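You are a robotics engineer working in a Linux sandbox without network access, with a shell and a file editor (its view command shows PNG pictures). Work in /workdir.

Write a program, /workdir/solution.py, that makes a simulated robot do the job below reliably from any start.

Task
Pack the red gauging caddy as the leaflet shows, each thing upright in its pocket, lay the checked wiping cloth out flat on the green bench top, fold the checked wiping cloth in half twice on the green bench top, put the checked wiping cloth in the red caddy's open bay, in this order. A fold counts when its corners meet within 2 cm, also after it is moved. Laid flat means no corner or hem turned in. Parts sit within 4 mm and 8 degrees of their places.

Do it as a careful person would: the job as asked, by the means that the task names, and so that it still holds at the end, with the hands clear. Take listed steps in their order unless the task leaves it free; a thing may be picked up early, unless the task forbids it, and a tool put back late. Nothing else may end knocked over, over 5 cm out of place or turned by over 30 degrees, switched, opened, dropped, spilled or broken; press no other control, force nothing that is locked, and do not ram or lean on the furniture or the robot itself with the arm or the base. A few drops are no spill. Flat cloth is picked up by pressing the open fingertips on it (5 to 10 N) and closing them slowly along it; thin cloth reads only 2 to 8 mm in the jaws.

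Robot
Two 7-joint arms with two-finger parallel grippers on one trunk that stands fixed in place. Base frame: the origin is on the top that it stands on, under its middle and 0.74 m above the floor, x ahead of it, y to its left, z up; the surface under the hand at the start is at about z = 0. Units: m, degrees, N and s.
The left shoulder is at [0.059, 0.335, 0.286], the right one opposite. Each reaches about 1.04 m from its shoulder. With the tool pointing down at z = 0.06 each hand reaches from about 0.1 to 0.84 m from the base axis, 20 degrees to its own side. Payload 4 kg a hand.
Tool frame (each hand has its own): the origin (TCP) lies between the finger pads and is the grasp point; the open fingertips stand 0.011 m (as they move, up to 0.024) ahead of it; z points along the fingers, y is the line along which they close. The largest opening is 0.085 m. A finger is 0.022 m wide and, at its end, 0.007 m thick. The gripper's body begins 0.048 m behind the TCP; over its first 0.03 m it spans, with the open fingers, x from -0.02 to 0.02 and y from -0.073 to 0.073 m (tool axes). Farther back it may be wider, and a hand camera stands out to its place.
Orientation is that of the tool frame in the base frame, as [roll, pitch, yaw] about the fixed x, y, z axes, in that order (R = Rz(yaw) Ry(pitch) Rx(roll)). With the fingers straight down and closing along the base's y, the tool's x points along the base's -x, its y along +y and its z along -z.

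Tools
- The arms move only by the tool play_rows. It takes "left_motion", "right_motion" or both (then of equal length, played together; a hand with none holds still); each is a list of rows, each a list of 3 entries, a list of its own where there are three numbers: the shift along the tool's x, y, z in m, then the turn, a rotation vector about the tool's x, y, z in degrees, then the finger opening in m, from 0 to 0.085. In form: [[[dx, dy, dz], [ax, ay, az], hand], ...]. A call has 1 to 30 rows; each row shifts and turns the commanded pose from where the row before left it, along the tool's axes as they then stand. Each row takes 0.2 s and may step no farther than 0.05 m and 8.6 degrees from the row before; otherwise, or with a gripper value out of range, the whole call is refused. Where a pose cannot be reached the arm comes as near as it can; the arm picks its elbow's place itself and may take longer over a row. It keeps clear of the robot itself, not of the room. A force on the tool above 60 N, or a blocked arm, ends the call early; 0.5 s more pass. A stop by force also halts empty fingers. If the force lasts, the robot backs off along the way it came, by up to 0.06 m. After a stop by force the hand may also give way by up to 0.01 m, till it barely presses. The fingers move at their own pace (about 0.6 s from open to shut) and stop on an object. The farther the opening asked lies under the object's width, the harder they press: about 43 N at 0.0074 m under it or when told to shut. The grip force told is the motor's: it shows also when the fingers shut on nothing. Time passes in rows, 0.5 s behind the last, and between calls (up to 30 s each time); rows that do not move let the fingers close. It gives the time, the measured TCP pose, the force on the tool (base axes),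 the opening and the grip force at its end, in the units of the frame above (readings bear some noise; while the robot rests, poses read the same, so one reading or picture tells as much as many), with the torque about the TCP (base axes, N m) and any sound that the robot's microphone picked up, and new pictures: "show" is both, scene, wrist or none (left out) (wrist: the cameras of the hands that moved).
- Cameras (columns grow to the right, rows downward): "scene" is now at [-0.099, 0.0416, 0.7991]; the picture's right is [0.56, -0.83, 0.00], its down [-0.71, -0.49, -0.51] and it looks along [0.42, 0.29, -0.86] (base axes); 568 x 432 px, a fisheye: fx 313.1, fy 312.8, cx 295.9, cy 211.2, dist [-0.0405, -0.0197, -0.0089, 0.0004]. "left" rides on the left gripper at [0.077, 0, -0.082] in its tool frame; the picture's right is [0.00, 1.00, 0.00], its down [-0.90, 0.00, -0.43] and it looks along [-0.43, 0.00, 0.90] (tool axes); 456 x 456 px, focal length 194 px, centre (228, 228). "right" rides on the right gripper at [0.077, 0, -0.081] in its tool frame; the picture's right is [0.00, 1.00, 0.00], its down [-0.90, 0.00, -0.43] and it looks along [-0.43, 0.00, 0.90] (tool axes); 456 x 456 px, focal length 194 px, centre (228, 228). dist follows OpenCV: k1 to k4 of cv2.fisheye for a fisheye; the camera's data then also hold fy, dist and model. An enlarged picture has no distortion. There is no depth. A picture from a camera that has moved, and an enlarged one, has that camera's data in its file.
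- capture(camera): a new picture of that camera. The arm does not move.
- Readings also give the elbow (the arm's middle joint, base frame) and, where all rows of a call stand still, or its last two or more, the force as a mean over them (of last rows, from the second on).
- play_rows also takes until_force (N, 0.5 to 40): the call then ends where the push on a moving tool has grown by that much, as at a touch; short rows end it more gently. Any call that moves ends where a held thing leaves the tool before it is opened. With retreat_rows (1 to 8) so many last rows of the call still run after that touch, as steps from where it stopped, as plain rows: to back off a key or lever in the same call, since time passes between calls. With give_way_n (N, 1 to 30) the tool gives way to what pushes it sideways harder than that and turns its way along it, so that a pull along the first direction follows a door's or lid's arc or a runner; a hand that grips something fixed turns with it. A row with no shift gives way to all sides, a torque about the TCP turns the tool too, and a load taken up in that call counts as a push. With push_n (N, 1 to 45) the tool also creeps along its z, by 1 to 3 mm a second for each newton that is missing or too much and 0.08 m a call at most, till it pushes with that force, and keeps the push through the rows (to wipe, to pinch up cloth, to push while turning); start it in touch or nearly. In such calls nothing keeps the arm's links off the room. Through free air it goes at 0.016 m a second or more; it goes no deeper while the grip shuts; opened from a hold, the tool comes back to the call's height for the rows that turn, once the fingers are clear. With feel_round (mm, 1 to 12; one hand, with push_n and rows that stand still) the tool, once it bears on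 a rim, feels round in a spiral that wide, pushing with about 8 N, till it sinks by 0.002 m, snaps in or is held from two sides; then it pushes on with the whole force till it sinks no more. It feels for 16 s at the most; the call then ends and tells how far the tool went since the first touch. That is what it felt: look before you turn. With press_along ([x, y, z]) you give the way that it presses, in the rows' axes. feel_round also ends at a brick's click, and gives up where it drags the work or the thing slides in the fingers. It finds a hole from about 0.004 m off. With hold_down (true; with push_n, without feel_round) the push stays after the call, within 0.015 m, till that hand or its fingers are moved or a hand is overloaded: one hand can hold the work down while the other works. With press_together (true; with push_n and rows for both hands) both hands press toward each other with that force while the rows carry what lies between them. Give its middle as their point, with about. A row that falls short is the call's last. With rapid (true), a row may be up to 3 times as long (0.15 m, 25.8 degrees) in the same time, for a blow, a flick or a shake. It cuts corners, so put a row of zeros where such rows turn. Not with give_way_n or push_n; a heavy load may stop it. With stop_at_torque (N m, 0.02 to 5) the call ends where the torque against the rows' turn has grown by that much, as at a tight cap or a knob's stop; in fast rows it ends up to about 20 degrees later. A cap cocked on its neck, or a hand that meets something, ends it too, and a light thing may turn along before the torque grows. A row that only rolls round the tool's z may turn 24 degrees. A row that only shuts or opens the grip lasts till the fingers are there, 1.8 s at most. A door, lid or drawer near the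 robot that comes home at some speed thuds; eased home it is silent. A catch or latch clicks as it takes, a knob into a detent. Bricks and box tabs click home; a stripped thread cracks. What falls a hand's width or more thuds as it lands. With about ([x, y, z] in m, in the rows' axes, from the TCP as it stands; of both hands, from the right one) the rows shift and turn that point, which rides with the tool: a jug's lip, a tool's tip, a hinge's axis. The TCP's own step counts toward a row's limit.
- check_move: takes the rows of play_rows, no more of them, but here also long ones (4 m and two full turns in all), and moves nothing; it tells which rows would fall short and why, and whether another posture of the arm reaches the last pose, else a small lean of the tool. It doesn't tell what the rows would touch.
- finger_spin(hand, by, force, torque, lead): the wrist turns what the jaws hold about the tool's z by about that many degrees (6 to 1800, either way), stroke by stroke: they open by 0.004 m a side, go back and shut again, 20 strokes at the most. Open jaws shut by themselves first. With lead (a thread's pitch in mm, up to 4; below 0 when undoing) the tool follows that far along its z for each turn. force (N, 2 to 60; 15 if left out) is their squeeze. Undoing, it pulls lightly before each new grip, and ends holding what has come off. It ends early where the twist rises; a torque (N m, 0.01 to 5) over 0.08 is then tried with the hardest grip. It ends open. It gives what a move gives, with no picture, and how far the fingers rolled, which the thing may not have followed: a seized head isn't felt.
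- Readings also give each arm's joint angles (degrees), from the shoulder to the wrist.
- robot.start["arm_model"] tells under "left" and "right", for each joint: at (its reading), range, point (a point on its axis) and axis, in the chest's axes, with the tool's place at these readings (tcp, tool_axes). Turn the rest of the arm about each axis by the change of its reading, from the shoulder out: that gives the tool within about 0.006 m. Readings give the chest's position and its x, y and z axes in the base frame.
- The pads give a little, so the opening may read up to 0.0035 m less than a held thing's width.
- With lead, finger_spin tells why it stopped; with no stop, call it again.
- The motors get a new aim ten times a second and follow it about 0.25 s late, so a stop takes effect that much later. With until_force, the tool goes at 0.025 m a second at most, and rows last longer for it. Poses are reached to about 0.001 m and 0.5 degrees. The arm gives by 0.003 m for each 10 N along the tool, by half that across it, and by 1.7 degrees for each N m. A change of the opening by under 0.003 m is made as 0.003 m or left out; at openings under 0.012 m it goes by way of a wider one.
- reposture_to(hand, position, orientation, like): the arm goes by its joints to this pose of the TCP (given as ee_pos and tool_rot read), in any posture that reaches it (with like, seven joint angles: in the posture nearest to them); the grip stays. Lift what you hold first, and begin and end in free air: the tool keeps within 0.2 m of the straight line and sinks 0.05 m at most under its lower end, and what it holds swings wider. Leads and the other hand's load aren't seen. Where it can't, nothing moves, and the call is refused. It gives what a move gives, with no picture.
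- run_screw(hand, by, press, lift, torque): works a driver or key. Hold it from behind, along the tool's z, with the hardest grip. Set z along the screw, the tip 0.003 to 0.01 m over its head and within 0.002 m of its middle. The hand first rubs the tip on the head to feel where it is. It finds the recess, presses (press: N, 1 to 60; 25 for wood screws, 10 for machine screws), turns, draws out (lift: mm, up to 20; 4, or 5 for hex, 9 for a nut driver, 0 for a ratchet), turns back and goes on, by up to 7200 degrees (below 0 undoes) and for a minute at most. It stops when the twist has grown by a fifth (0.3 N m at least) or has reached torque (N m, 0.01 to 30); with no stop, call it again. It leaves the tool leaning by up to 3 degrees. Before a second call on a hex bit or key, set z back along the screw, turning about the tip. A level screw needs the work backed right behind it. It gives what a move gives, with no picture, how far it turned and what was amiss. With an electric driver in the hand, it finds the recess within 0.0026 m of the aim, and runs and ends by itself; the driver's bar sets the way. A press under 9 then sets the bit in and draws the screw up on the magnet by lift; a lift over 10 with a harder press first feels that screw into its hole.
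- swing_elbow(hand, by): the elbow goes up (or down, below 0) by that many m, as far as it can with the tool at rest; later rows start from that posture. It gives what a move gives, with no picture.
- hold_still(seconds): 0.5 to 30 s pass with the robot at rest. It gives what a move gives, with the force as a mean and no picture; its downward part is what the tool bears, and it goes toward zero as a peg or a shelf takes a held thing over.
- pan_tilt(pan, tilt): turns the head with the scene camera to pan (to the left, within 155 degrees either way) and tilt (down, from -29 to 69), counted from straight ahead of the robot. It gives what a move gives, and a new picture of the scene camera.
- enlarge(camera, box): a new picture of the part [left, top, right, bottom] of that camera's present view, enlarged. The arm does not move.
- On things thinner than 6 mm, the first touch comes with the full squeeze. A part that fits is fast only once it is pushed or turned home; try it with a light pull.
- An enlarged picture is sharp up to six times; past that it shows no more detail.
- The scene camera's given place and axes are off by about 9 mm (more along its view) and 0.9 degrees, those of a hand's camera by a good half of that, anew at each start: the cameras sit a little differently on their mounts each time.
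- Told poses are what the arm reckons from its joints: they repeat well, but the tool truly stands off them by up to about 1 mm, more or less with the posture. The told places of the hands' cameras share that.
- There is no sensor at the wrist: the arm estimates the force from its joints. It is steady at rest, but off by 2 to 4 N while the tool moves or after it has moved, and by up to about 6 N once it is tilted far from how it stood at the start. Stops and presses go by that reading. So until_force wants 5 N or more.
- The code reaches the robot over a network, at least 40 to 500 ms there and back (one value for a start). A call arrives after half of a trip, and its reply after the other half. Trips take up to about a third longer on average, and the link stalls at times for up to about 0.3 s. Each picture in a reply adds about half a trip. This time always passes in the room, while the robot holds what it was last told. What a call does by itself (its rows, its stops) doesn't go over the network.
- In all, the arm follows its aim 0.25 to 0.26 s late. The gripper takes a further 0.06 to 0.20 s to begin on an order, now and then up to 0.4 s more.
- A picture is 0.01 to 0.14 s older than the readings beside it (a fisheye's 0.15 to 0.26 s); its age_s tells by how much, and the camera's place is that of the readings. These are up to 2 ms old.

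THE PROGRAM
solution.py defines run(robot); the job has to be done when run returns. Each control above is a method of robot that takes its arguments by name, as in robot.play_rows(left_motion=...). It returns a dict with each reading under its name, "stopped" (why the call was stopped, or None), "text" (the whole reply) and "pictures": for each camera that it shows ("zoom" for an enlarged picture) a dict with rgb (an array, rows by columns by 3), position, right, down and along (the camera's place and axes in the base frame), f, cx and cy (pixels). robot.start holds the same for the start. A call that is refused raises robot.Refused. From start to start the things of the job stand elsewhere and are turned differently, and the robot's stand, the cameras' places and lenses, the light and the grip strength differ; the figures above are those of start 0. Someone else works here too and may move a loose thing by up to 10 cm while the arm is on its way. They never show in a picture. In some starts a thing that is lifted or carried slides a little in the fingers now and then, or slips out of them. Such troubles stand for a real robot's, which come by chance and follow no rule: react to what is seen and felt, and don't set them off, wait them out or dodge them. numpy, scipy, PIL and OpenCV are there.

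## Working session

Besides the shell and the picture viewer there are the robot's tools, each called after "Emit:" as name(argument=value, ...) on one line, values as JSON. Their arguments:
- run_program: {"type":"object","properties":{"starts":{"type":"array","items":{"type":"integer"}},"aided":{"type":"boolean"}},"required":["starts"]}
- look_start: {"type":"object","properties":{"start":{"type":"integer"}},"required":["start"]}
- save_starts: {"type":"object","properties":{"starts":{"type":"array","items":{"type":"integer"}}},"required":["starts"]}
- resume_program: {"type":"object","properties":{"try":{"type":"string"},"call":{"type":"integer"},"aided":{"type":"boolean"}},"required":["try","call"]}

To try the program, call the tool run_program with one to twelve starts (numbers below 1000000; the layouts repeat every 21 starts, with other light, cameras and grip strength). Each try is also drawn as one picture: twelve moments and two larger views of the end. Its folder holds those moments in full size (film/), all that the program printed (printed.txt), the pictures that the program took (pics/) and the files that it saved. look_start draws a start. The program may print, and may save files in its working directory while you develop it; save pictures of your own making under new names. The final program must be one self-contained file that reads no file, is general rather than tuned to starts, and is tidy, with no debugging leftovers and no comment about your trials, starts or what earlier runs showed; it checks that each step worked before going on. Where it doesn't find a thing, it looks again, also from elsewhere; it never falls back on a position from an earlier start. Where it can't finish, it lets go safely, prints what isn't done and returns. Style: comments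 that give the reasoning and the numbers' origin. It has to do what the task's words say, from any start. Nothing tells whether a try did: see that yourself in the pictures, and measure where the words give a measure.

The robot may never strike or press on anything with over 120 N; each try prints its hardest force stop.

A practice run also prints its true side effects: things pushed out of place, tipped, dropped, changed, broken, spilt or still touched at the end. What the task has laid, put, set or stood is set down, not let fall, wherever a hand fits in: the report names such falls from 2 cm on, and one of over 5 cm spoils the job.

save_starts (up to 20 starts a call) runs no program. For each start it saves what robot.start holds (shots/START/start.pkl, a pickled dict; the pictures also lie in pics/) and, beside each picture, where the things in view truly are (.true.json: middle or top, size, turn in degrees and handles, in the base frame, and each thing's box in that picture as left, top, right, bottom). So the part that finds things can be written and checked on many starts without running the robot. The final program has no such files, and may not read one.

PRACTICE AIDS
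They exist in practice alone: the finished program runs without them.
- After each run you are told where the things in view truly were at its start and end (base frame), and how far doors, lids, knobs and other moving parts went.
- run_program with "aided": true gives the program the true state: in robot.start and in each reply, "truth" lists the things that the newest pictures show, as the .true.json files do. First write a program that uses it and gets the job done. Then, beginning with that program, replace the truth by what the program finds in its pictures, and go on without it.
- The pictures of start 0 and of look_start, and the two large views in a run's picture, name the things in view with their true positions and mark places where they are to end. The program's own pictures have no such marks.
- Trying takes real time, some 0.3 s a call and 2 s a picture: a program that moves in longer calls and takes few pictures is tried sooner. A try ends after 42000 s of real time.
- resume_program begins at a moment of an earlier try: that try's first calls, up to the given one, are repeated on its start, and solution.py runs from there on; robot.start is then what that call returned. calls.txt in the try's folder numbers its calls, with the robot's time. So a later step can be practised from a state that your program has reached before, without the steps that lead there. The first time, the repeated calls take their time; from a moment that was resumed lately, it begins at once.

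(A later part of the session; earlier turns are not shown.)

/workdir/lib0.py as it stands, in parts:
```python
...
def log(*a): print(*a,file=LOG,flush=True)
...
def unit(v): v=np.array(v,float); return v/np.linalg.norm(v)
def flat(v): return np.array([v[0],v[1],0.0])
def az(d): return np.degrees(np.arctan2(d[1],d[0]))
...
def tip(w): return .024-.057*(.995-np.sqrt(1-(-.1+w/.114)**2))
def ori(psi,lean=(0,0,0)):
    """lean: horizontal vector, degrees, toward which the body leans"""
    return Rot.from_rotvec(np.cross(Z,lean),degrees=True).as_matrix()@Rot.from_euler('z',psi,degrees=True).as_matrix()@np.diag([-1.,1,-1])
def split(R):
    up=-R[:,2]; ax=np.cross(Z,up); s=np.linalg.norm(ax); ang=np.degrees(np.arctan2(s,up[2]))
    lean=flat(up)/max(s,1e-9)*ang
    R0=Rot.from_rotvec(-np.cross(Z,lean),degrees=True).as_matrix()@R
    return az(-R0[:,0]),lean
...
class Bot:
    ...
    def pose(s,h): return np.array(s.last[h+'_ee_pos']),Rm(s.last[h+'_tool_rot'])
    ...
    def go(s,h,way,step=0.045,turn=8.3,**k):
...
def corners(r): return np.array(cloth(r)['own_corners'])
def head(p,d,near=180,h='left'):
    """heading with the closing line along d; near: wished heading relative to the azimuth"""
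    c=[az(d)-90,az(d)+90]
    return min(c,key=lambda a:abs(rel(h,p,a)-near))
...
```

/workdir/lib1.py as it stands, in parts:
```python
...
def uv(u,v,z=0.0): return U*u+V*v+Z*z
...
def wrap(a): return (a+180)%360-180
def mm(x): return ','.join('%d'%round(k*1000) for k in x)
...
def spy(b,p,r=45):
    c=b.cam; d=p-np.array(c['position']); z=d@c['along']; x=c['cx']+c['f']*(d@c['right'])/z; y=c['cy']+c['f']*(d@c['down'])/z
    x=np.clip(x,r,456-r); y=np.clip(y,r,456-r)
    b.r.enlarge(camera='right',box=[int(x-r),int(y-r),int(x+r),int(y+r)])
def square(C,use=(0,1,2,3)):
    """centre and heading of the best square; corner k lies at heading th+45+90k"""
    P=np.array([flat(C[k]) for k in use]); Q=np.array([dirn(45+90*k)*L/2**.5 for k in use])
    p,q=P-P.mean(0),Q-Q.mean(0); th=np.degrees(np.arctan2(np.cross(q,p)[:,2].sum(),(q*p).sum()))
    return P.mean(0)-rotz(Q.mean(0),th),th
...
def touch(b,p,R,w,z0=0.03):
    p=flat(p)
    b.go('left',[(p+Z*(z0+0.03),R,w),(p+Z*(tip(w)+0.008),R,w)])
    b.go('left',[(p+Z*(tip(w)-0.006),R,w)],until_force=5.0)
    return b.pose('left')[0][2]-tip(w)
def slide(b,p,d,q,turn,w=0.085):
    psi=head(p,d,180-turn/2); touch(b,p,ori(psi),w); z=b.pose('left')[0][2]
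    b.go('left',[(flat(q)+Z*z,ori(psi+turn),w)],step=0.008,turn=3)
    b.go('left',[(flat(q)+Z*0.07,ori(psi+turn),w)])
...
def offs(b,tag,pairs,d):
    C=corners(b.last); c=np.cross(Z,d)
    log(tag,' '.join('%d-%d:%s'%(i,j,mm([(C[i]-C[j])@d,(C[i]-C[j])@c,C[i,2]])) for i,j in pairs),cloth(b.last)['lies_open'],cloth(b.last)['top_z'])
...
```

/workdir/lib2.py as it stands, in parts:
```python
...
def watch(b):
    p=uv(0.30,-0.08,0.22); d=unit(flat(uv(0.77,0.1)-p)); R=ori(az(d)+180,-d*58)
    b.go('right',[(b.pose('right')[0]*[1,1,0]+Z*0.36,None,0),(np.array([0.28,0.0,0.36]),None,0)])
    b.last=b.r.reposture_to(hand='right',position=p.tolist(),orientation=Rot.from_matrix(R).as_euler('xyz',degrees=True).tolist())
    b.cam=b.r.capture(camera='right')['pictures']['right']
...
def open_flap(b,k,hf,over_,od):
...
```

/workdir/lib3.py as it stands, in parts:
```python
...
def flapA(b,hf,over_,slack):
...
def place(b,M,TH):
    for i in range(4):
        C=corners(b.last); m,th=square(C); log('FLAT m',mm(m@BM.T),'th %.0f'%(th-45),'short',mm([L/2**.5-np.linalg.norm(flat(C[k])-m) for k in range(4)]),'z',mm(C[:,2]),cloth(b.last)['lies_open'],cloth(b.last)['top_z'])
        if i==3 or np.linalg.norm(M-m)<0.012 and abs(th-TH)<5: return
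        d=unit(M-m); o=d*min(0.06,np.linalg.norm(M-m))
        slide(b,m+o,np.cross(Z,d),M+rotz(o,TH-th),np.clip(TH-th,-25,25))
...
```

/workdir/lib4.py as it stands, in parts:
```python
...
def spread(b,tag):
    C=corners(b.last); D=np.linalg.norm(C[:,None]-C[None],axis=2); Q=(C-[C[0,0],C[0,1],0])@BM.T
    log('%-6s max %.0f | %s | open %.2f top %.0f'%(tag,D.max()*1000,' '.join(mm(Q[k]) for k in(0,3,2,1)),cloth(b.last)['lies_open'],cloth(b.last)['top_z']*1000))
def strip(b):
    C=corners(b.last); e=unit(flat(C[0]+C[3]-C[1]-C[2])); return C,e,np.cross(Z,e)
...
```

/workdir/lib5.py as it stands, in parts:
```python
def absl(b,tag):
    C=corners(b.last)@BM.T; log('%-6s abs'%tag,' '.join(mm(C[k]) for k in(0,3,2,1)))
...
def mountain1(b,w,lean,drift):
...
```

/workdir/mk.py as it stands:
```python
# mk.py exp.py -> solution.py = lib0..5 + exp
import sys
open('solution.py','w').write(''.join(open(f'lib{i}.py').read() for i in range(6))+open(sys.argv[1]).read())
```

```bash
cd /workdir && cat lib2.py lib3.py lib4.py
```

```text
DAT=open('data.jsonl','w')
def watch(b):
    p=uv(0.30,-0.08,0.22); d=unit(flat(uv(0.77,0.1)-p)); R=ori(az(d)+180,-d*58)
    b.go('right',[(b.pose('right')[0]*[1,1,0]+Z*0.36,None,0),(np.array([0.28,0.0,0.36]),None,0)])
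    b.last=b.r.reposture_to(hand='right',position=p.tolist(),orientation=Rot.from_matrix(R).as_euler('xyz',degrees=True).tolist())
    b.cam=b.r.capture(camera='right')['pictures']['right']
def top(b,tag,c=None,z=0.27):
    c=flat(np.array(cloth(b.last)['centre'])) if c is None else c
    psi=az(c-BASE['left'])+180; p=c+dirn(psi)*0.035+Z*z
    b.go('left',[(b.pose('left')[0]*[1,1,0]+Z*0.12,None,None),(p,ori(psi),0.085)])
    r=b.r.enlarge(camera='left',box=[78,0,378,300]); pic=r['pictures']['zoom']
    import cv2; name='top_%03d_%s.png'%(b.last['t'],tag); cv2.imwrite(name,pic['rgb'][:,:,::-1])
    print(json.dumps(dict(file=name,cloth=cloth(b.last),cam={k:np.array(x).tolist() for k,x in pic.items() if k!='rgb'})),file=DAT,flush=True)
def iron(b,p,d,w1=0.07,n=5):
    """p: where the trailing pad pins"""
    w0=0.012; R=ori(head(p,d,rel('left',p,split(b.pose('left')[1])[0]))); z=touch(b,p+d*w0/2,R,w0)
    way=[(flat(p)+d*w/2+Z*(z+tip(w)),R,float(w)) for w in np.linspace(w0,w1,9)[1:]]
    b.go('left',way+way[-1:],push_n=n); b.go('left',[(way[-1][0]+Z*0.04,R,w1)]); say(b,'ironed')
def open_flap(b,k,hf,over_,od):
    for a,c2,w in[(12,14,32),(12,12,30),(14,16,36),(10,16,32)]:
        C=corners(b.last); T=sq(*square(C,(1,3))); (e,n),(e1,n1),d=hems(C,k,T)
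        p=flat(C[k])+e*a/1000+n*c2/1000; turn=wrap(az(e1)-az(e))
        psi,g=grab(b,p,n,w/1000,turn); C1=corners(b.last)
        b.go('left',[(p+Z*0.07+d*0.012,ori(psi),0)],step=0.02); C2=corners(b.last); spy(b,p+Z*0.02,25)
        mv=np.linalg.norm(C2[3]-C1[3]); ok=C2[k,2]>0.02 and mv<0.008 and g<0.0035
        log('TRY',k,(a,c2,w),'z %.0f mv %.0f turn %.0f'%(C2[k,2]*1000,mv*1000,turn),ok)
        if ok:
            o=unit(unit(-n1)*(1-od)-e1*od); q=T[k]+e1*a/1000+n1*(c2+w/2)/1000+o*over_
            swing(b,p,q,hf*np.linalg.norm(T[k]-p)/2,psi,turn,zend=0.008,first=3); say(b,'end'); spy(b,uv(.77,.1),60)
            release(b,0,-n1); say(b,'let go'); iron(b,q+n1*0.04,-n1)
            C=corners(b.last); log('FLAP',k,'err',mm((C[k]-T[k])@BM.T),'open',cloth(b.last)['lies_open']); top(b,'flap%d'%k); return
        b.go('left',[(p+Z*0.03,None,0),(p+Z*0.03,None,0.04),(p+Z*0.06,None,0.04)],step=0.02)
def fold1(b,a1,s1,h1,a2,h2,both):
    C=corners(b.last); m,th=square(C); T=sq(m,th); d=unit(T[1]-T[2]); e=unit(T[3]-T[2])
    p=flat(C[2])+e*0.013+d*0.014; psi,g=grab(b,p,d,0.034)
    q=T[1]+e*(0.013-s1)-d*a1; swing(b,p,q,h1,psi,0); say(b,'end'); release(b,0,d); say(b,'let go'); offs(b,'F1a',[(2,1)],d); top(b,'f1a')
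    C=corners(b.last); e0=unit(flat(C[2]-C[3])); n=np.cross(Z,e0)*np.sign(np.cross(Z,e0)@d); turn=wrap(az(-e)-az(e0))
    p=flat(C[3])+e0*0.013+n*0.014; psi,g=grab(b,p,n,0.034,turn)
    c0=flat(C[0])+d*0.004*(C[0,2]>0.006)
    q=c0-e*0.010-d*a2; swing(b,p,q,h2,psi,turn); say(b,'end'); release(b,0,d); offs(b,'F1b',[(2,1),(3,0)],d)
    iron(b,q-d*0.04,d); offs(b,'F1i',[(2,1),(3,0)],d); C=corners(b.last)
    if C[2,2]>0.014: iron(b,flat(C[2])+e*0.013-d*0.04,d); offs(b,'F1j',[(2,1),(3,0)],d)
    top(b,'f1'); spy(b,uv(.77,.15),50)
    if both:
        for s in(0.03,0.155,0.28):
            C=corners(b.last); t=flat(C[1])+e*s-d*0.148; touch(b,t,ori(head(t,e,180)),0.04,0.04); b.go('left',[(t+Z*0.07,None,None)])
        offs(b,'F1c',[(2,1),(3,0)],d); top(b,'f1c'); spy(b,uv(.77,.15),50)
def fold2(b,a,ins,w,h,aim):
    """near edge (1,2) onto the far one (0,3)"""
    C=corners(b.last); d=-unit(flat(C[1]+C[2]-C[0]-C[3])); e=-np.cross(Z,d)
    c=flat(C[1]+C[2])/2; p=c+e*a+d*ins; psi,g=grab(b,p,d,w)
    q=flat(C[0]+C[3])/2+e*a-d*aim; swing(b,p,q,h,psi,0,zend=0.012); say(b,'end'); spy(b,uv(.85,.15),40)
    release(b,0,d); offs(b,'F2',[(3,0),(2,0),(1,0)],d); spy(b,uv(.85,.15),40)
    iron(b,q-d*0.045,d,0.08); offs(b,'F2i',[(3,0),(2,0),(1,0)],d); top(b,'f2'); spy(b,uv(.85,.15),40)
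    return d,e
def near_lean(t,z):
    r=flat(t-BASE['left']); n=np.linalg.norm(r)
    for a in range(0,40):
        if np.hypot(n+0.31*np.sin(np.radians(a)),z+0.31*np.cos(np.radians(a))-0.286)>0.258 and n+0.31*np.sin(np.radians(a))>0.17: break
    return r/n*a
def stow(b,d,e,kind,ins,w):
    C=corners(b.last); p=flat(C.mean(0))+e*0.08-d*(0.162-ins)
    psi=az(-V)+wrap(az(d)-45); R=ori(psi); z=touch(b,p,R,w,0.045); spy(b,p,40)
    ws=list(np.arange(w-0.009,0.011,-0.009))+[0]
    r=b.last=b.r.play_rows(left_motion=[[[0,0,0],[0,0,0],w]]*2+[[[0,0,0],[0,0,0],float(x)] for x in ws],push_n=6); b.g['left']=0
    log('  spine grab touch %.1f -> %.1f'%(z*1000,r['left_grip_width']*1000)); offs(b,'SP',[(3,0),(2,0),(1,0)],d)
    def at(u,z,v=0.146):
        t=uv(u,v); R=ori(-45,near_lean(t,z+0.024)); return (t+Z*z-R[:,2]*0.024,R,0)
    u0=p@U; h=[0.07,0.11,0.20,0.20][kind]
    if kind<2: way=[at(u0-0.05,h*0.8),at(0.62,h),at(0.56,h)]
    else: way=[at(u0+0.02,0.07),at(u0+0.07,0.14),at(u0+0.09,h),at(0.62,h)]
    b.go('left',way,step=0.015); offs(b,'lift',[(3,0),(2,0),(1,0)],U); spy(b,uv(0.62,0.146,0.08),70)
    way=[[at(0.48,h),at(0.43,0.05),at(0.392,0.016)],[at(0.47,h),at(0.42,0.06),at(0.392,0.016)],
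         [at(0.52,h),at(0.52,0.155),at(0.50,0.115),at(0.45,0.065),at(0.392,0.016)],
         [at(0.39,h),at(0.39,0.155),at(0.41,0.115),at(0.46,0.065),at(0.518,0.016)]][kind]
    b.go('left',way[:-2],step=0.015); b.r.capture(camera='right'); b.go('left',way[-2:],step=0.012); offs(b,'down',[(3,0),(2,0),(1,0)],U)
    t,R,_=way[-1]; b.go('left',[(t,R,0.03),(t,R,0.03),(t-R[:,2]*0.08,R,0.03)],step=0.015); say(b,'in bay'); offs(b,'BAY',[(3,0),(2,0),(1,0)],U)
    top(b,'bay',uv(0.50,0.146),0.22)
def go2(b,wl,wr,step=0.02,**k):
    P={h:b.pose(h) for h in('left','right')}; out={'left':[],'right':[]}
    for a,c in zip(wl,wr):
        W={'left':a,'right':c}
        n=max(1,*[int(np.ceil(max(np.linalg.norm(W[h][0]-P[h][0])/step,Rot.from_matrix(P[h][1].T@W[h][1]).magnitude()/np.radians(8)))) for h in W])
        for h in W:
            (p,R),(q,Q,g)=P[h],W[h]; rv=Rot.from_matrix(R.T@Q).as_rotvec()/n; b.g[h]=g
            for i in range(n): out[h].append([(R.T@(q-p)/n).tolist(),np.degrees(rv).tolist(),float(g)]); R=R@Rot.from_rotvec(rv).as_matrix()
            P[h]=(q,Q)
    for i in range(0,len(out['left']),30):
        b.last=b.r.play_rows(left_motion=out['left'][i:i+30],right_motion=out['right'][i:i+30],**k)
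        if b.last['stopped']: log('STOP2',b.last['stopped']); break
    for h in P:
        e=b.pose(h)[0]-P[h][0]
        if np.linalg.norm(e)>0.006: log(h,'SHORT2',mm(e@BM.T),b.last[h+'_joint angles'])
def at_tip(t,R,w=0.0):
    """TCP that puts the lowest edge of the fingertips at height t[2]"""
    return t-R[:,2]*tip(w)+Z*0.011*abs(R[2,0])
def nip(b,h,p,R,w,force=6,z0=0.04):
    p=flat(p); b.go(h,[(at_tip(p+Z*z0,R,w),R,w),(at_tip(p+Z*0.009,R,w),R,w)]); f0=b.last[h+'_ft_force'][2]
    b.go(h,[(at_tip(p-Z*0.006,R,w),R,w)],until_force=5.0); q=b.pose(h)[0]; z=q[2]-at_tip(p,R,w)[2]; f1=b.last[h+'_ft_force'][2]
    ws=list(np.arange(w-0.009,0.011,-0.009))+[0]
    r=b.last=b.r.play_rows(**{h+'_motion':[[[0,0,0],[0,0,0],w]]*2+[[[0,0,0],[0,0,0],float(x)] for x in ws]},push_n=force,press_along=(R.T@-Z).tolist()); b.g[h]=0
    log('  nip',h,'w %.0f touch %.1f F %.1f %.1f %.1f moved %s -> %.1f'%(w*1000,z*1000,f0,f1,r[h+'_ft_force'][2],mm((b.pose(h)[0]-q)@BM.T),r[h+'_grip_width']*1000),r['stopped'] or '')
    return r[h+'_grip_width']
def flapA(b,hf,over_,slack):
    k=2
    for a,c2,w in[(12,14,32),(12,12,30),(14,16,36),(10,16,32)]:
        C=corners(b.last); T=sq(*square(C,(1,3))); (e,n),(e1,n1),d=hems(C,k,T)
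        p=flat(C[k])+e*a/1000+n*c2/1000; turn=wrap(az(e1)-az(e))
        psi,g=grab(b,p,n,w/1000,turn); C1=corners(b.last)
        b.go('left',[(p+Z*0.06+d*0.012+e*0.005,ori(psi),0)],step=0.02); C2=corners(b.last)
        mv=np.linalg.norm(C2[3]-C1[3]); ok=C2[k,2]>0.015 and mv<0.008 and g<0.0045
        log('TRY',k,(a,c2,w),'g %.1f z %.0f mv %.0f'%(g*1000,C2[k,2]*1000,mv*1000),ok)
        if ok:
            q=T[k]+e1*(a/1000+slack)+n1*(c2+w/2)/1000-n1*over_
            swing(b,p,q,hf*np.linalg.norm(T[k]-p)/2,psi,turn,zend=0.008,first=2); release(b,0,-n1); iron(b,q+n1*0.04,-n1)
            C=corners(b.last); log('FLAP',k,'err',mm((C[k]-T[k])@BM.T),'open',cloth(b.last)['lies_open']); top(b,'flap2'); break
        b.go('left',[(p+Z*0.03,None,0),(p+Z*0.03,None,0.04),(p+Z*0.06,None,0.04)],step=0.02)
    for s in(0.05,0.15,0.25):
        if cloth(b.last)['lies_open']>0.85: return
        C=corners(b.last); e=unit(flat(C[2]-C[1])); o=np.cross(e,Z); iron(b,flat(C[1])+e*s-o*0.028,o,0.08); log('PLOUGH',s,cloth(b.last)['lies_open']); top(b,'plough')
def place(b,M,TH):
    for i in range(4):
        C=corners(b.last); m,th=square(C); log('FLAT m',mm(m@BM.T),'th %.0f'%(th-45),'short',mm([L/2**.5-np.linalg.norm(flat(C[k])-m) for k in range(4)]),'z',mm(C[:,2]),cloth(b.last)['lies_open'],cloth(b.last)['top_z'])
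        if i==3 or np.linalg.norm(M-m)<0.012 and abs(th-TH)<5: return
        d=unit(M-m); o=d*min(0.06,np.linalg.norm(M-m))
        slide(b,m+o,np.cross(Z,d),M+rotz(o,TH-th),np.clip(TH-th,-25,25))
def mountain1(b,w,lean,kind):
    C=corners(b.last); m,th=square(C); e=dirn(th); d=np.cross(Z,e)
    pl,pr=m+e*(L/2-0.014),m-e*(L/2-0.016); RL,RR=ori(th+180),ori(th+180,-e*lean)
    nip(b,'left',pl,RL,w)
    b.go('right',[(at_tip(pr-d*0.05+Z*0.18,RR),RR,w),(at_tip(pr+Z*0.12,RR),RR,w)]); nip(b,'right',pr,RR,w); say(b,'nipped')
    log('elbows',b.last['left_elbow'],b.last['right_elbow'])
    def both(path,g=0.0,**k): go2(b,[(at_tip(pl-e*0.001+d*s+Z*z,RL),RL,g) for s,z in path],[(at_tip(pr+e*0.001+d*s+Z*z,RR),RR,g) for s,z in path],**k)
    both([(-0.01,0.04),(-0.06,0.11),(-0.11,0.155),(-0.135,0.155)]); say(b,'hang'); b.r.capture(camera='scene'); b.r.capture(camera='left')
    both([[(-0.13,0.14),(-0.09,0.12),(-0.04,0.08),(0.01,0.035),(0.03,0.008)],[(-0.125,0.135),(-0.06,0.105),(0.0,0.05),(0.04,0.008)]][kind],step=0.012); offs(b,'M1 down',[(2,1),(3,0)],-d)
    s=[0.03,0.04][kind]; both([(s,0.008),(s,0.008),(s,0.06)],0.03); offs(b,'M1',[(2,1),(3,0)],-d)
    b.go('right',[(at_tip(pr-d*0.02+Z*0.18,RR),RR,0)]); b.go('right',[(uv(0.30,-0.08,0.22),b.Rspy,0)]); b.cam=b.r.capture(camera='right')['pictures']['right']
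    top(b,'m1'); spy(b,m,60)
def mountain2(b,w,a,kind):
    C=corners(b.last); e=unit(flat(C[0]+C[3]-C[1]-C[2])); d=np.cross(Z,e)
    p=flat(C.mean(0))+d*a; R=ori(az(e)-90); nip(b,'left',p,R,w); spy(b,p,50)
    R1=ori(-45); v=0.146-0.08+a
    b.go('left',[(p+Z*0.10,R,0),(p+Z*0.18,R,0),(uv(0.81,v,0.18),R1,0)],step=0.015); offs(b,'M2 hang',[(3,0),(2,0),(1,0)],U); spy(b,uv(0.81,v,0.1),55)
    path=[[(0.805,0.14),(0.765,0.12),(0.715,0.08),(0.665,0.035),(0.64,0.01)],[(0.80,0.135),(0.735,0.105),(0.675,0.05),(0.63,0.01)]][kind]
    way=[(uv(u,v,z+0.024),R1,0) for u,z in path]; b.go('left',way,step=0.012); offs(b,'M2 down',[(3,0),(2,0),(1,0)],U)
    release(b,0,U); offs(b,'M2',[(3,0),(2,0),(1,0)],U); spy(b,uv(0.7,0.146),45); top(b,'m2')
    return uv(path[-1][0],0.146)
def stow2(b,p,w):
    R=ori(-45); nip(b,'left',p,R,w,z0=0.05)
    def at(u,z,v=0.146):
        t=uv(u,v); R=ori(-45,near_lean(t,z+0.024)); return (t+Z*z-R[:,2]*0.024,R,0)
    b.go('left',[at(p@U-0.01,0.055),at(0.58,0.075),at(0.54,0.075)],step=0.012); spy(b,uv(0.6,0.146,0.05),70)
    way=[at(0.48,0.07),at(0.43,0.05),at(0.392,0.016)]; b.go('left',way,step=0.012)
    t,R,_=way[-1]; b.go('left',[(t,R,0.03),(t,R,0.03),(t-R[:,2]*0.08,R,0.03)],step=0.015); say(b,'in bay'); offs(b,'BAY',[(3,0),(2,0),(1,0)],U)
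    top(b,'bay',uv(0.50,0.146),0.22)
import os
def ticket(n,tag):
    try:
        for i in range(100):
            try: os.mkdir('/tmp/ticket_%s_%d'%(tag,i)); return i%n
            except FileExistsError: pass
    except Exception as e: log('ticket',e)
    return int.from_bytes(os.urandom(2),'big')%n
P4=[(3,0),(2,0),(1,0)]
def spread(b,tag):
    C=corners(b.last); D=np.linalg.norm(C[:,None]-C[None],axis=2); Q=(C-[C[0,0],C[0,1],0])@BM.T
    log('%-6s max %.0f | %s | open %.2f top %.0f'%(tag,D.max()*1000,' '.join(mm(Q[k]) for k in(0,3,2,1)),cloth(b.last)['lies_open'],cloth(b.last)['top_z']*1000))
def strip(b):
    C=corners(b.last); e=unit(flat(C[0]+C[3]-C[1]-C[2])); return C,e,np.cross(Z,e)
def valley2(b,a,ins,w,h,aim,F=8):
    C,e,d=strip(b); p=flat(C[1]+C[2])/2+d*a+e*ins; psi=az(e)-90; nip(b,'left',p,ori(psi),w,F)
    q=flat(C[0]+C[3])/2+d*a-e*aim; swing(b,p,q,h,psi,0,zend=0.012); spread(b,'end'); spy(b,q,40)
    release(b,0,e); spread(b,'let go'); iron(b,q-e*0.045,e,0.08); spread(b,'F2'); spy(b,q-e*0.03,40); top(b,'f2')
    C=corners(b.last); return flat(C[0]+C[3])/2+d*0.08-e*0.162,e
def mount2(b,pre,a,w,F,v=0.146):
    C,e,d=strip(b); R=ori(az(e)-90); m=flat(C.mean(0))
    for s in pre:
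        nip(b,'left',m+d*s,R,w,F); b.go('left',[(b.pose('left')[0]+Z*0.002,R,w),(m+d*s+Z*0.06,R,w)]); spy(b,m,45)
    p=m+d*a; nip(b,'left',p,R,w,F); spy(b,p,45); R1=ori(-45); v+=a-0.08
    b.go('left',[(p+Z*0.10,R,0),(p+Z*0.18,R,0),(uv(0.86,v,0.18),R1,0)],step=0.015); spread(b,'hang'); spy(b,uv(0.86,v,0.1),50)
    path=[(0.845,0.135),(0.80,0.125),(0.745,0.095),(0.69,0.05),(0.65,0.01)]
    b.go('left',[(uv(u,v,z+0.024),R1,0) for u,z in path],step=0.02)
    release(b,0,U); spread(b,'F2'); spy(b,uv(0.72,0.146),45); top(b,'f2')
    return uv(0.65-0.015,0.146),U
def stow3(b,s,e,w,ins,press,h=0.075):
    """s: middle of the spine's outer side"""
    R=ori(az(e)-90); p=s+e*ins
    if press: nip(b,'left',p,R,w,z0=0.05)
    else:
        t=at_tip(p+Z*0.008,R,w); b.go('left',[(t+Z*0.05,R,w),(t,R,w)],step=0.02); b.go('left',[(at_tip(p+Z*0.008,R,x),R,float(x)) for x in list(np.arange(w-0.009,0.011,-0.009))+[0,0]])
        log('  soft',b.last['left_grip_width'])
    spread(b,'held'); spy(b,p,40)
    def at(u,z,v=0.146):
        t=uv(u,v); R=ori(-45,near_lean(t,z+0.024)); return (t+Z*z-R[:,2]*0.024,R,0)
    b.go('left',[at(p@U-0.02,0.03,p@V),at(0.61,h)] if p@U>0.70 else [at(p@U-0.01,0.055)],step=0.012); spread(b,'lifted')
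    b.go('left',[at(0.58,h),at(0.52,h)],step=0.012); spread(b,'wall'); spy(b,uv(0.6,0.146,0.05),70)
    way=[at(0.48,h),at(0.43,0.05),at(0.392,0.016)]; b.go('left',way,step=0.012)
    t,R,_=way[-1]; b.go('left',[(t,R,0.03),(t,R,0.03),(t-R[:,2]*0.08,R,0.03)],step=0.015); spread(b,'BAY')
    top(b,'bay',uv(0.50,0.146),0.22)
```

```bash
cd /workdir && cat lib5.py e9.py; cat lg.sh mm.py spyl.py
```

```text
def absl(b,tag):
    C=corners(b.last)@BM.T; log('%-6s abs'%tag,' '.join(mm(C[k]) for k in(0,3,2,1)))
def nip(b,h,p,R,w,force=6,z0=0.04,end=0.0):
    p=flat(p); b.go(h,[(at_tip(p+Z*z0,R,w),R,w),(at_tip(p+Z*0.009,R,w),R,w)])
    b.go(h,[(at_tip(p-Z*0.006,R,w),R,w)],until_force=5.0); q=b.pose(h)[0]; z=q[2]-at_tip(p,R,w)[2]
    ws=list(np.arange(w-0.009,max(0.011,end+0.003),-0.009))+[end]
    r=b.last=b.r.play_rows(**{h+'_motion':[[[0,0,0],[0,0,0],w]]*2+[[[0,0,0],[0,0,0],float(x)] for x in ws]},push_n=force,press_along=(R.T@-Z).tolist()); b.g[h]=end
    log('  nip',h,'w %.0f touch %.1f -> %.1f'%(w*1000,z*1000,r[h+'_grip_width']*1000),r['stopped'] or '')
    return r[h+'_grip_width']
def mountain1(b,w,lean,drift):
    C=corners(b.last); m,th=square(C); e=dirn(th); d=np.cross(Z,e)
    pl,pr=m+e*(L/2-0.014),m-e*(L/2-0.016); RL,RR=ori(th+180),ori(th+180,-e*lean)
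    nip(b,'left',pl,RL,w)
    b.go('right',[(at_tip(pr-d*0.05-e*0.02+Z*0.17,RR),RR,w),(at_tip(pr+Z*0.09,RR),RR,w)]); nip(b,'right',pr,RR,w)
    def both(path,g=0.0,**k): go2(b,[(at_tip(pl-e*0.001+d*s+Z*z+e*t,RL),RL,g) for s,z,t in path],[(at_tip(pr+e*0.001+d*s+Z*z+e*t,RR),RR,g) for s,z,t in path],**k)
    t0=-max(drift,0)
    both([(-0.01,0.04,0),(-0.06,0.11,t0/2),(-0.11,0.155,t0),(-0.135,0.155,t0)]); absl(b,'hang')
    both([(s,z,t0+drift*min(1,(s+0.135)/0.11)) for s,z in[(-0.13,0.14),(-0.09,0.12),(-0.04,0.08),(0.01,0.035),(0.03,0.008)]],step=0.012)
    t=t0+drift; both([(0.03,0.008,t),(0.03,0.008,t),(0.03,0.06,t)],0.03); offs(b,'M1 drift %.0f'%(drift*1000),[(2,1),(3,0)],-d)
    b.go('right',[(at_tip(pr-d*0.02-e*0.03+Z*0.17,RR),RR,0)]); b.go('right',[(uv(0.30,-0.08,0.22),b.Rspy,0)]); b.cam=b.r.capture(camera='right')['pictures']['right']
    top(b,'m1')
def valley2(b,a,ins,w,F,h):
    C,e,d=strip(b); absl(b,'strip'); p=flat(C[1]+C[2])/2+d*a+e*ins; psi=az(e)-90; nip(b,'left',p,ori(psi),w,F); absl(b,'nipped'); spy(b,p,30)
    C=corners(b.last); q=flat(C[0]+C[3])/2+d*a-e*(ins+w/2+0.008); log('  q',mm(q@BM.T))
    swing(b,p,q,h,psi,0,zend=0.012); absl(b,'end'); spy(b,q,40)
    release(b,0,e); spread(b,'let go'); spy(b,q,40); iron(b,q-e*0.02,e,0.08); spread(b,'F2'); absl(b,'F2'); spy(b,q-e*0.03,40); top(b,'f2')
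    C=corners(b.last); m=flat(C[0]+C[3])/2+d*0.08-e*0.08; M=uv(0.70,0.146)
    slide(b,m,d,M,wrap(45-az(e))*1.3); spread(b,'slid'); absl(b,'slid')
    return M-U*0.082,U
def mount2(b,a,w,F,end=0.0,v=0.146):
    C,e,d=strip(b); R=ori(az(e)-90); m=flat(C.mean(0))
    p=m+d*a; nip(b,'left',p,R,w,F,end=end); spy(b,p,45); R1=ori(-45); v+=a-0.08
    b.go('left',[(p+Z*0.10,R,end),(p+Z*0.19,R,end),(uv(0.86,v,0.19),R1,end)],step=0.015); spread(b,'hang'); spy(b,uv(0.86,v,0.1),50)
    path=[(0.845,0.14),(0.80,0.125),(0.745,0.095),(0.69,0.05),(0.64,0.01)]
    b.go('left',[(uv(u,v,z+0.024),R1,end) for u,z in path],step=0.02)
    release(b,0,U); spread(b,'F2'); absl(b,'F2'); spy(b,uv(0.72,0.146),45); top(b,'f2')
    return uv(0.64-0.017,0.146),U
PATHS=[[(0,.24),(.03,.20),(.09,.17),(.17,.11),(.25,.05),(.30,.012)],
       [(0,.24),(.01,.20),(.05,.16),(.12,.09),(.20,.025),(.22,.012),(.30,.012)],
       [(0,.24),(.02,.2),(.06,.15),(.12,.08),(.27,.07),(.30,.012)]]
def tipat(t,R): return (at_tip(t,R),R,0)
def lay(b,p0,dv,R,k,tag,side=0.0):
    c=np.cross(Z,dv)
    b.go('left',[tipat(p0+dv*s+c*side*s+Z*z,R) for s,z in PATHS[k]],step=0.02); spread(b,tag+' P%d'%k)
    return p0+(dv+c*side)*PATHS[k][-1][0]
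def rehang(b,q,p0,R):
    b.go('left',[tipat(q+(p0-q)*0.25+Z*0.12,R),tipat(q+(p0-q)*0.6+Z*0.22,R),tipat(p0+Z*0.26,R),tipat(p0+Z*0.25,R)],step=0.03); spread(b,'hang')
def cone(b,a,w,tau,ks):
    C,e,d=strip(b); R=ori(az(e)-90); p=flat(C.mean(0))+d*a; nip(b,'left',p,R,w,8); spy(b,p,45)
    p0=uv(0.80,-0.05); R1=ori(az(-U),-U*tau)
    b.go('left',[tipat(p+Z*0.08-d*0.01,R),tipat(p+Z*0.17-d*0.04,ori(az(e)-90,-d*tau*0.6)),tipat(p+Z*0.26-d*0.07,ori(az(e)-90,-d*tau)),tipat(p0+Z*0.26,R1),tipat(p0+Z*0.25,R1)],step=0.025)
    spread(b,'hang'); spy(b,p0+Z*0.13,60)
    q=lay(b,p0,V,R1,ks[0],'L1'); spy(b,q-V*0.1,50); rehang(b,q,p0,R1)
    q=lay(b,p0,V,R1,ks[1],'L2')
    t=b.pose('left')[0]; b.go('left',[(t,R1,0.03),(t,R1,0.03),(t-R1[:,2]*0.07,R1,0.03)],step=0.02); spread(b,'F2'); top(b,'f2'); spy(b,q-V*0.1,50)
    return q,p0
def cone2(b,q,p0,off,w,k):
    R=ori(az(-U)); nip(b,'left',q+V*off,R,w,6,z0=0.05); spy(b,q,35); spread(b,'held'); rehang(b,q,p0,R); spy(b,p0+Z*0.13,60)
    q=lay(b,p0,V,R,k,'L3'); spy(b,q-V*0.1,50); rehang(b,q,p0,R)
    Y=unit(U+V); R=ori(180); c=uv(0.455,0.146)
    b.go('left',[tipat(uv(0.6,0.1,0.30),ori(200)),tipat(c-Y*0.11+Z*0.30,R)],step=0.03); spread(b,'over')
    b.go('left',[tipat(c+Y*s+Z*z,R) for s,z in[(-.11,.24),(-.09,.205),(-.03,.16),(.04,.09),(.085,.04),(.098,.016)]],step=0.015); spread(b,'down')
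    t=b.pose('left')[0]; b.go('left',[(t,R,0.025),(t,R,0.025),(t+Z*0.07,R,0.025)],step=0.02); spread(b,'BAY'); top(b,'bay',uv(0.50,0.146),0.22)
def run(robot):
    global top,L
    L=0.316; T=top; top=lambda *a,**k:None
    b=Bot(robot); v=ticket(12,'e9'); log('VARIANT',v); say(b,'start'); watch(b); b.Rspy=b.pose('right')[1]
    C=corners(b.last); m,th=square(C,(1,3))
    slide(b,m,flat(C[3]-C[1]),uv(0.80,0.09),np.clip(1.3*(45+10-th),-35,15))
    flapA(b,0.65,0.03,0.006); open_flap(b,0,0.8,0.01,0.5)
    place(b,uv(0.76,0.085),55)
    mountain1(b,0.038,40,0); top=T
    a,tau=[(.142,45),(.142,20),(.125,35),(.11,22)][v%4]; log('a',a,'tau',tau)
    q,p0=cone(b,a,0.04,tau,[(0,1),(1,2),(2,0)][v//4])
    cone2(b,q,p0,[0.0,-0.008][v%2],0.045,v%3)
# lg.sh batch pattern starts...
b=$1; p=$2; shift 2
for s in "$@"; do echo "== $s"; grep -E "$p" runs/${b}_start$s/log.txt | sed 's/t=[0-9]* real=[0-9]* //' | cut -c1-110; done
import sys,cv2,numpy as np,glob
# usage: mm.py out cols size files...
out,cols,size=sys.argv[1],int(sys.argv[2]),int(sys.argv[3])
ims=[]
for f in sys.argv[4:]:
    im=cv2.imread(f); s=size/max(im.shape[:2])
    im=cv2.resize(im,None,fx=s,fy=s,interpolation=cv2.INTER_AREA if s<1 else cv2.INTER_CUBIC)
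    c=np.zeros((size,size,3),np.uint8); c[:im.shape[0],:im.shape[1]]=im[:size,:size]
    cv2.putText(c,f.split('/')[-1][:-4],(4,14),0,0.45,(0,255,255),1)
    ims.append(c)
while len(ims)%cols: ims.append(ims[0]*0)
cv2.imwrite(out,np.vstack([np.hstack(ims[i:i+cols]) for i in range(0,len(ims),cols)]))
import json,sys,glob
for f in sorted(glob.glob(sys.argv[1]+'/pics/*zoom.png')):
    j=json.load(open(f[:-4]+'.json')); p=j.get('position') or j['camera']['position']
    if p[1]<0.25: print(f)
```

```bash
cd /workdir && ls runs | tail -14; for s in $(ls runs | grep ^016); do echo $s $(grep -E "^M1" runs/$s/log.txt); done
```

```text
015_start8
015_start9
016_start0
016_start1
016_start11
016_start12
016_start13
016_start14
016_start2
016_start4
016_start6
016_start7
016_start8
016_start9
016_start0 M1 drift 0 2-1:8,-9,10 3-0:6,-11,5 0.53 0.019
016_start1 M1 drift 0 2-1:18,-8,17 3-0:1,-9,4 0.53 0.018
016_start11 M1 drift 0 2-1:8,-8,12 3-0:6,-11,4 0.52 0.017
016_start12 M1 drift 0 2-1:7,-10,11 3-0:5,-10,4 0.52 0.019
016_start13 M1 drift 0 2-1:9,-9,11 3-0:6,-12,4 0.53 0.018
016_start14 M1 drift 0 2-1:8,-10,10 3-0:8,-6,3 0.52 0.017
016_start2 M1 drift 0 2-1:36,1,1 3-0:36,1,5 0.48 0.016
016_start4 M1 drift 0 2-1:7,-8,11 3-0:4,-11,4 0.53 0.017
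016_start6 M1 drift 0 2-1:9,-8,10 3-0:3,-12,5 0.53 0.019
016_start7 M1 drift 0 2-1:12,-4,10 3-0:4,-7,5 0.52 0.017
016_start8 M1 drift 0 2-1:10,-9,12 3-0:4,-12,4 0.53 0.017
016_start9 M1 drift 0 2-1:12,-5,13 3-0:8,-9,6 0.53 0.017
```

```bash
cd /workdir && tail -32 runs/016_start4/calls.txt | cut -c1-100 | head -5; grep -n "capture" runs/016_start4/calls.txt | cut -c1-120; grep -E "^M1|FLAT|hang" runs/016_start4/log.txt; python - <<'E'
import json
t=json.load(open('shots/4/pics/000_scene.true.json'))
for x in (t if isinstance(t,list) else t['things']): print(x)
E
```

```text
43 94.4 s play_rows
44 95.8 s play_rows
45 98.7 s play_rows
46 98.8 s capture
47 102.2 s play_rows
3:3 9.4 s capture
46:46 98.8 s capture
FLAT m 791,65,0 th 7 short 1,6,-4,8 z 15,1,10,1 0.98 0.015
FLAT m 766,81,0 th 10 short 1,4,-2,4 z 16,1,10,1 0.99 0.016
hang   abs 945,-11,12 945,-41,15 639,-100,7 642,-74,5
M1 drift 0 2-1:7,-8,11 3-0:4,-11,4 0.53 0.017
hang   max 92 | 0,0,46 -86,10,76 -80,35,56 -50,37,44 | open 0.14 top 267
hang   max 118 | 0,0,69 -83,37,79 -92,74,68 -37,81,58 | open 0.14 top 271
hang   max 118 | 0,0,71 -81,25,96 -110,42,79 -20,93,59 | open 0.14 top 262
hang   max 146 | 0,0,100 -117,40,101 -134,55,82 -35,110,67 | open 0.16 top 266
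{'name': 'dip bottle', 'centre': [0.115, 0.092, 0.048], 'size': [0.046, 0.046, 0.095], 'yaw': 76.0, 'tilt': 0, 'foot_top_z': [0.0, 0.095], 'box': [336, 232, 358, 255]}
{'name': 'dip bottle', 'centre': [0.188, 0.162, 0.048], 'size': [0.046, 0.046, 0.095], 'yaw': 27.0, 'tilt': 0, 'foot_top_z': [0.0, 0.095], 'box': [336, 193, 357, 220]}
{'name': 'dip tape', 'centre': [-0.004, 0.152, 0.032], 'size': [0.024, 0.06, 0.064], 'yaw': -93.0, 'tilt': 0, 'foot_top_z': [0.0, 0.064], 'box': [285, 247, 308, 272]}
{'name': 'water paste tub', 'centre': [0.192, -0.087, 0.026], 'size': [0.039, 0.039, 0.052], 'yaw': 45.0, 'tilt': 0, 'foot_top_z': [0.0, 0.052], 'box': [403, 260, 424, 278]}
{'name': 'fuel paste tub', 'centre': [0.182, 0.045, 0.029], 'size': [0.033, 0.033, 0.058], 'yaw': -81.0, 'tilt': 0, 'foot_top_z': [0.0, 0.058], 'box': [368, 229, 385, 247]}
{'name': 'dip weight', 'centre': [0.28, 0.075, 0.044], 'size': [0.022, 0.022, 0.088], 'yaw': 96.0, 'tilt': 0, 'foot_top_z': [0.0, 0.088], 'box': [384, 196, 399, 214]}
{'name': 'safety torch', 'centre': [0.114, 0.245, 0.048], 'size': [0.032, 0.032, 0.096], 'yaw': 115.0, 'tilt': 0, 'foot_top_z': [0.0, 0.096], 'box': [299, 189, 311, 213]}
{'name': 'cased thermometer', 'centre': [0.117, -0.018, 0.072], 'size': [0.018, 0.018, 0.136], 'yaw': -135.0, 'tilt': 0, 'foot_top_z': [0.004, 0.14], 'box': [374, 261, 393, 276]}
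{'name': 'checked wiping cloth', 'centre': [0.536, 0.587, 0.004], 'corners': [[0.663, 0.487, 0.004], [0.737, 0.661, 0.001], [0.419, 0.678, 0.011], [0.333, 0.5, 0.014]], 'top_z': 0.026, 'own_corners': [[0.488, 0.621, 0.002], [0.333, 0.5, 0.014], [0.628, 0.589, 0.002], [0.737, 0.661, 0.001]], 'lies_open': 0.7, 'box': [276, 40, 365, 112]}
{'name': 'green bench top', 'top': [0.403, 0.304, 0.0], 'size': [1.48, 0.7], 'yaw': -135.0}
{'name': "red caddy's open bay", 'top': [0.218, 0.425, 0.004], 'size': [0.194, 0.194], 'yaw': -135.0}
{'name': 'leaflet', 'centre': [0.548, 0.133, 0.133], 'size': [0.42, 0.193, 0.265], 'yaw': -139.0, 'tilt': 0, 'foot_top_z': [0.0, 0.265], 'box': [382, 37, 490, 206]}
{'name': 'gauging caddy', 'centre': [0.269, 0.375, 0.019], 'size': [0.202, 0.344, 0.038], 'yaw': -135.0, 'tilt': 0, 'foot_top_z': [0.0, 0.038], 'box': [252, 114, 371, 177]}
```

```bash
cd /workdir && sed -i 's/range(6)/range(7)/' mk.py && cat > lib6.py <<'E'
EDGE=0.28
def pre(b):
    watch(b); b.Rspy=b.pose('right')[1]
    C=corners(b.last); m,th=square(C,(1,3))
    slide(b,m,flat(C[3]-C[1]),uv(0.80,0.09),np.clip(1.3*(45+10-th),-35,15))
    flapA(b,0.65,0.03,0.006); open_flap(b,0,0.8,0.01,0.5)
    place(b,uv(0.795,0.085),55)
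    mountain1(b,0.038,40,0)
def slide2(b,p,d,q,turn,w=0.085,F=0,z0=0.03):
    psi=head(p,d,180-turn/2); touch(b,p,ori(psi),w,z0); z=b.pose('left')[0][2]
    b.go('left',[(flat(q)+Z*z,ori(psi+turn),w)],step=0.010,turn=5,**(dict(push_n=F) if F else {}))
    b.go('left',[(flat(q)+Z*0.07,ori(psi+turn),w)])
def turn_strip(b,M,TH,F=0):
    for i in range(4):
        C,e,d=strip(b); m=flat(C.mean(0))+d*0.08; err=wrap(TH-az(e))
        log('STRIP off',mm((m-M)@BM.T),'err %.0f'%err,'len %.0f'%(np.linalg.norm(C[0]+C[3]-C[1]-C[2])*500)); offs(b,'  ',[(2,1),(3,0)],-d)
        if i==3 or abs(err)<4 and abs((m-M)@V)<0.006 and abs((m-M)@U)<0.02: return
        slide2(b,m,e,M,err+np.clip(err,-6,6),F=F); spy(b,M,60)
def faces(b,t,e,down=30,w=0.085,pics=True):
    """t: where the shut tips end; e: the way the tool points"""
    R=ori(head(t,e,180),-e*(90-down)); ax=R[:,2]; up=np.cross(np.cross(ax,Z),ax); up=unit(up)
    def at(w,back=0.0):
        low=t-e*back-Z*0.62*max(w-0.004,0)
        return (low+up*w/2-ax*tip(w),R,float(w))
    p=b.pose('left')[0]; s=at(w,0.05)
    b.go('left',[(flat(p)*0.3+flat(s[0])*0.7+Z*0.12,R,w),(s[0]+Z*0.06,R,w),s]); 
    if pics: b.r.capture(camera='left')
    b.go('left',[at(w)],step=0.015)
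    if pics: spy(b,t,25)
    b.go('left',[at(x) for x in np.arange(w-0.008,0.011,-0.008)]+[at(0),at(0),at(0)])
    log('  faces %.1f'%(b.last['left_grip_width']*1000),'F',b.last['left_ft_force'],'q',b.last['left_joint angles'])
    if pics: spy(b,t,25)
    return split(R)[0]
def page(b,t,q,psi,e,h,p0,p1,zend=0.016,n=12,pics=True):
    way=[]
    for i in range(1,n+1):
        a=np.pi*i/n; s=(1-np.cos(a))/2; R=ori(psi,e*(p0+(p1-p0)*(i/n)**0.65-90))
        way.append((flat(t+(q-t)*s)+Z*(h*np.sin(a)+zend*s+t[2]*(1-s))-R[:,2]*0.024,R,0))
    if pics:
        for k in range(0,n,3): b.go('left',way[k:k+3],step=0.02); spy(b,(t+q)/2+Z*0.06,55); absl(b,'page')
    else: b.go('left',way,step=0.02)
def draw(b,w=0.014,back=0.045):
    p,R=b.pose('left'); b.go('left',[(p,R,w),(p,R,w),(p,R,w),(p-R[:,2]*back,R,w),(p-R[:,2]*back+Z*0.05,R,w)],step=0.015)
def fold2(b,h,p1,aim=0.0,a=0.08,pics=True):
    C,e,d=strip(b); far=flat(C[0]+C[3])/2+d*a; t=far+e*(EDGE+0.007-far@V)/(e@V)+Z*0.003
    g=L-np.linalg.norm(flat(t-far)); log('  held length %.0f'%(g*1000)); absl(b,'strip')
    psi=faces(b,t,e,pics=pics); absl(b,'held')
    C=corners(b.last); q=flat(C[0]+C[3])/2+d*a-e*(g-aim)
    page(b,t,q,psi,e,h,30,p1,pics=pics); spread(b,'end'); draw(b); spread(b,'F2'); absl(b,'F2'); spy(b,q-e*0.05,40)
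    return e,d
E
cat > e10.py <<'E'
def run(robot):
    global top,L
    L=0.316; T=top; top=lambda *a,**k:None
    b=Bot(robot)
    if robot.start['t']<1: pre(b)
    else: b.last=r=b.r.capture(camera='right'); b.cam=r['pictures']['right']; b.last=b.r.hold_still(seconds=0.5)
    top=T
    turn_strip(b,uv(0.82,0.152),-45)
    fold2(b,0.12,130); top(b,'f2')
E
python mk.py e10.py
```

```text
(no output)
```

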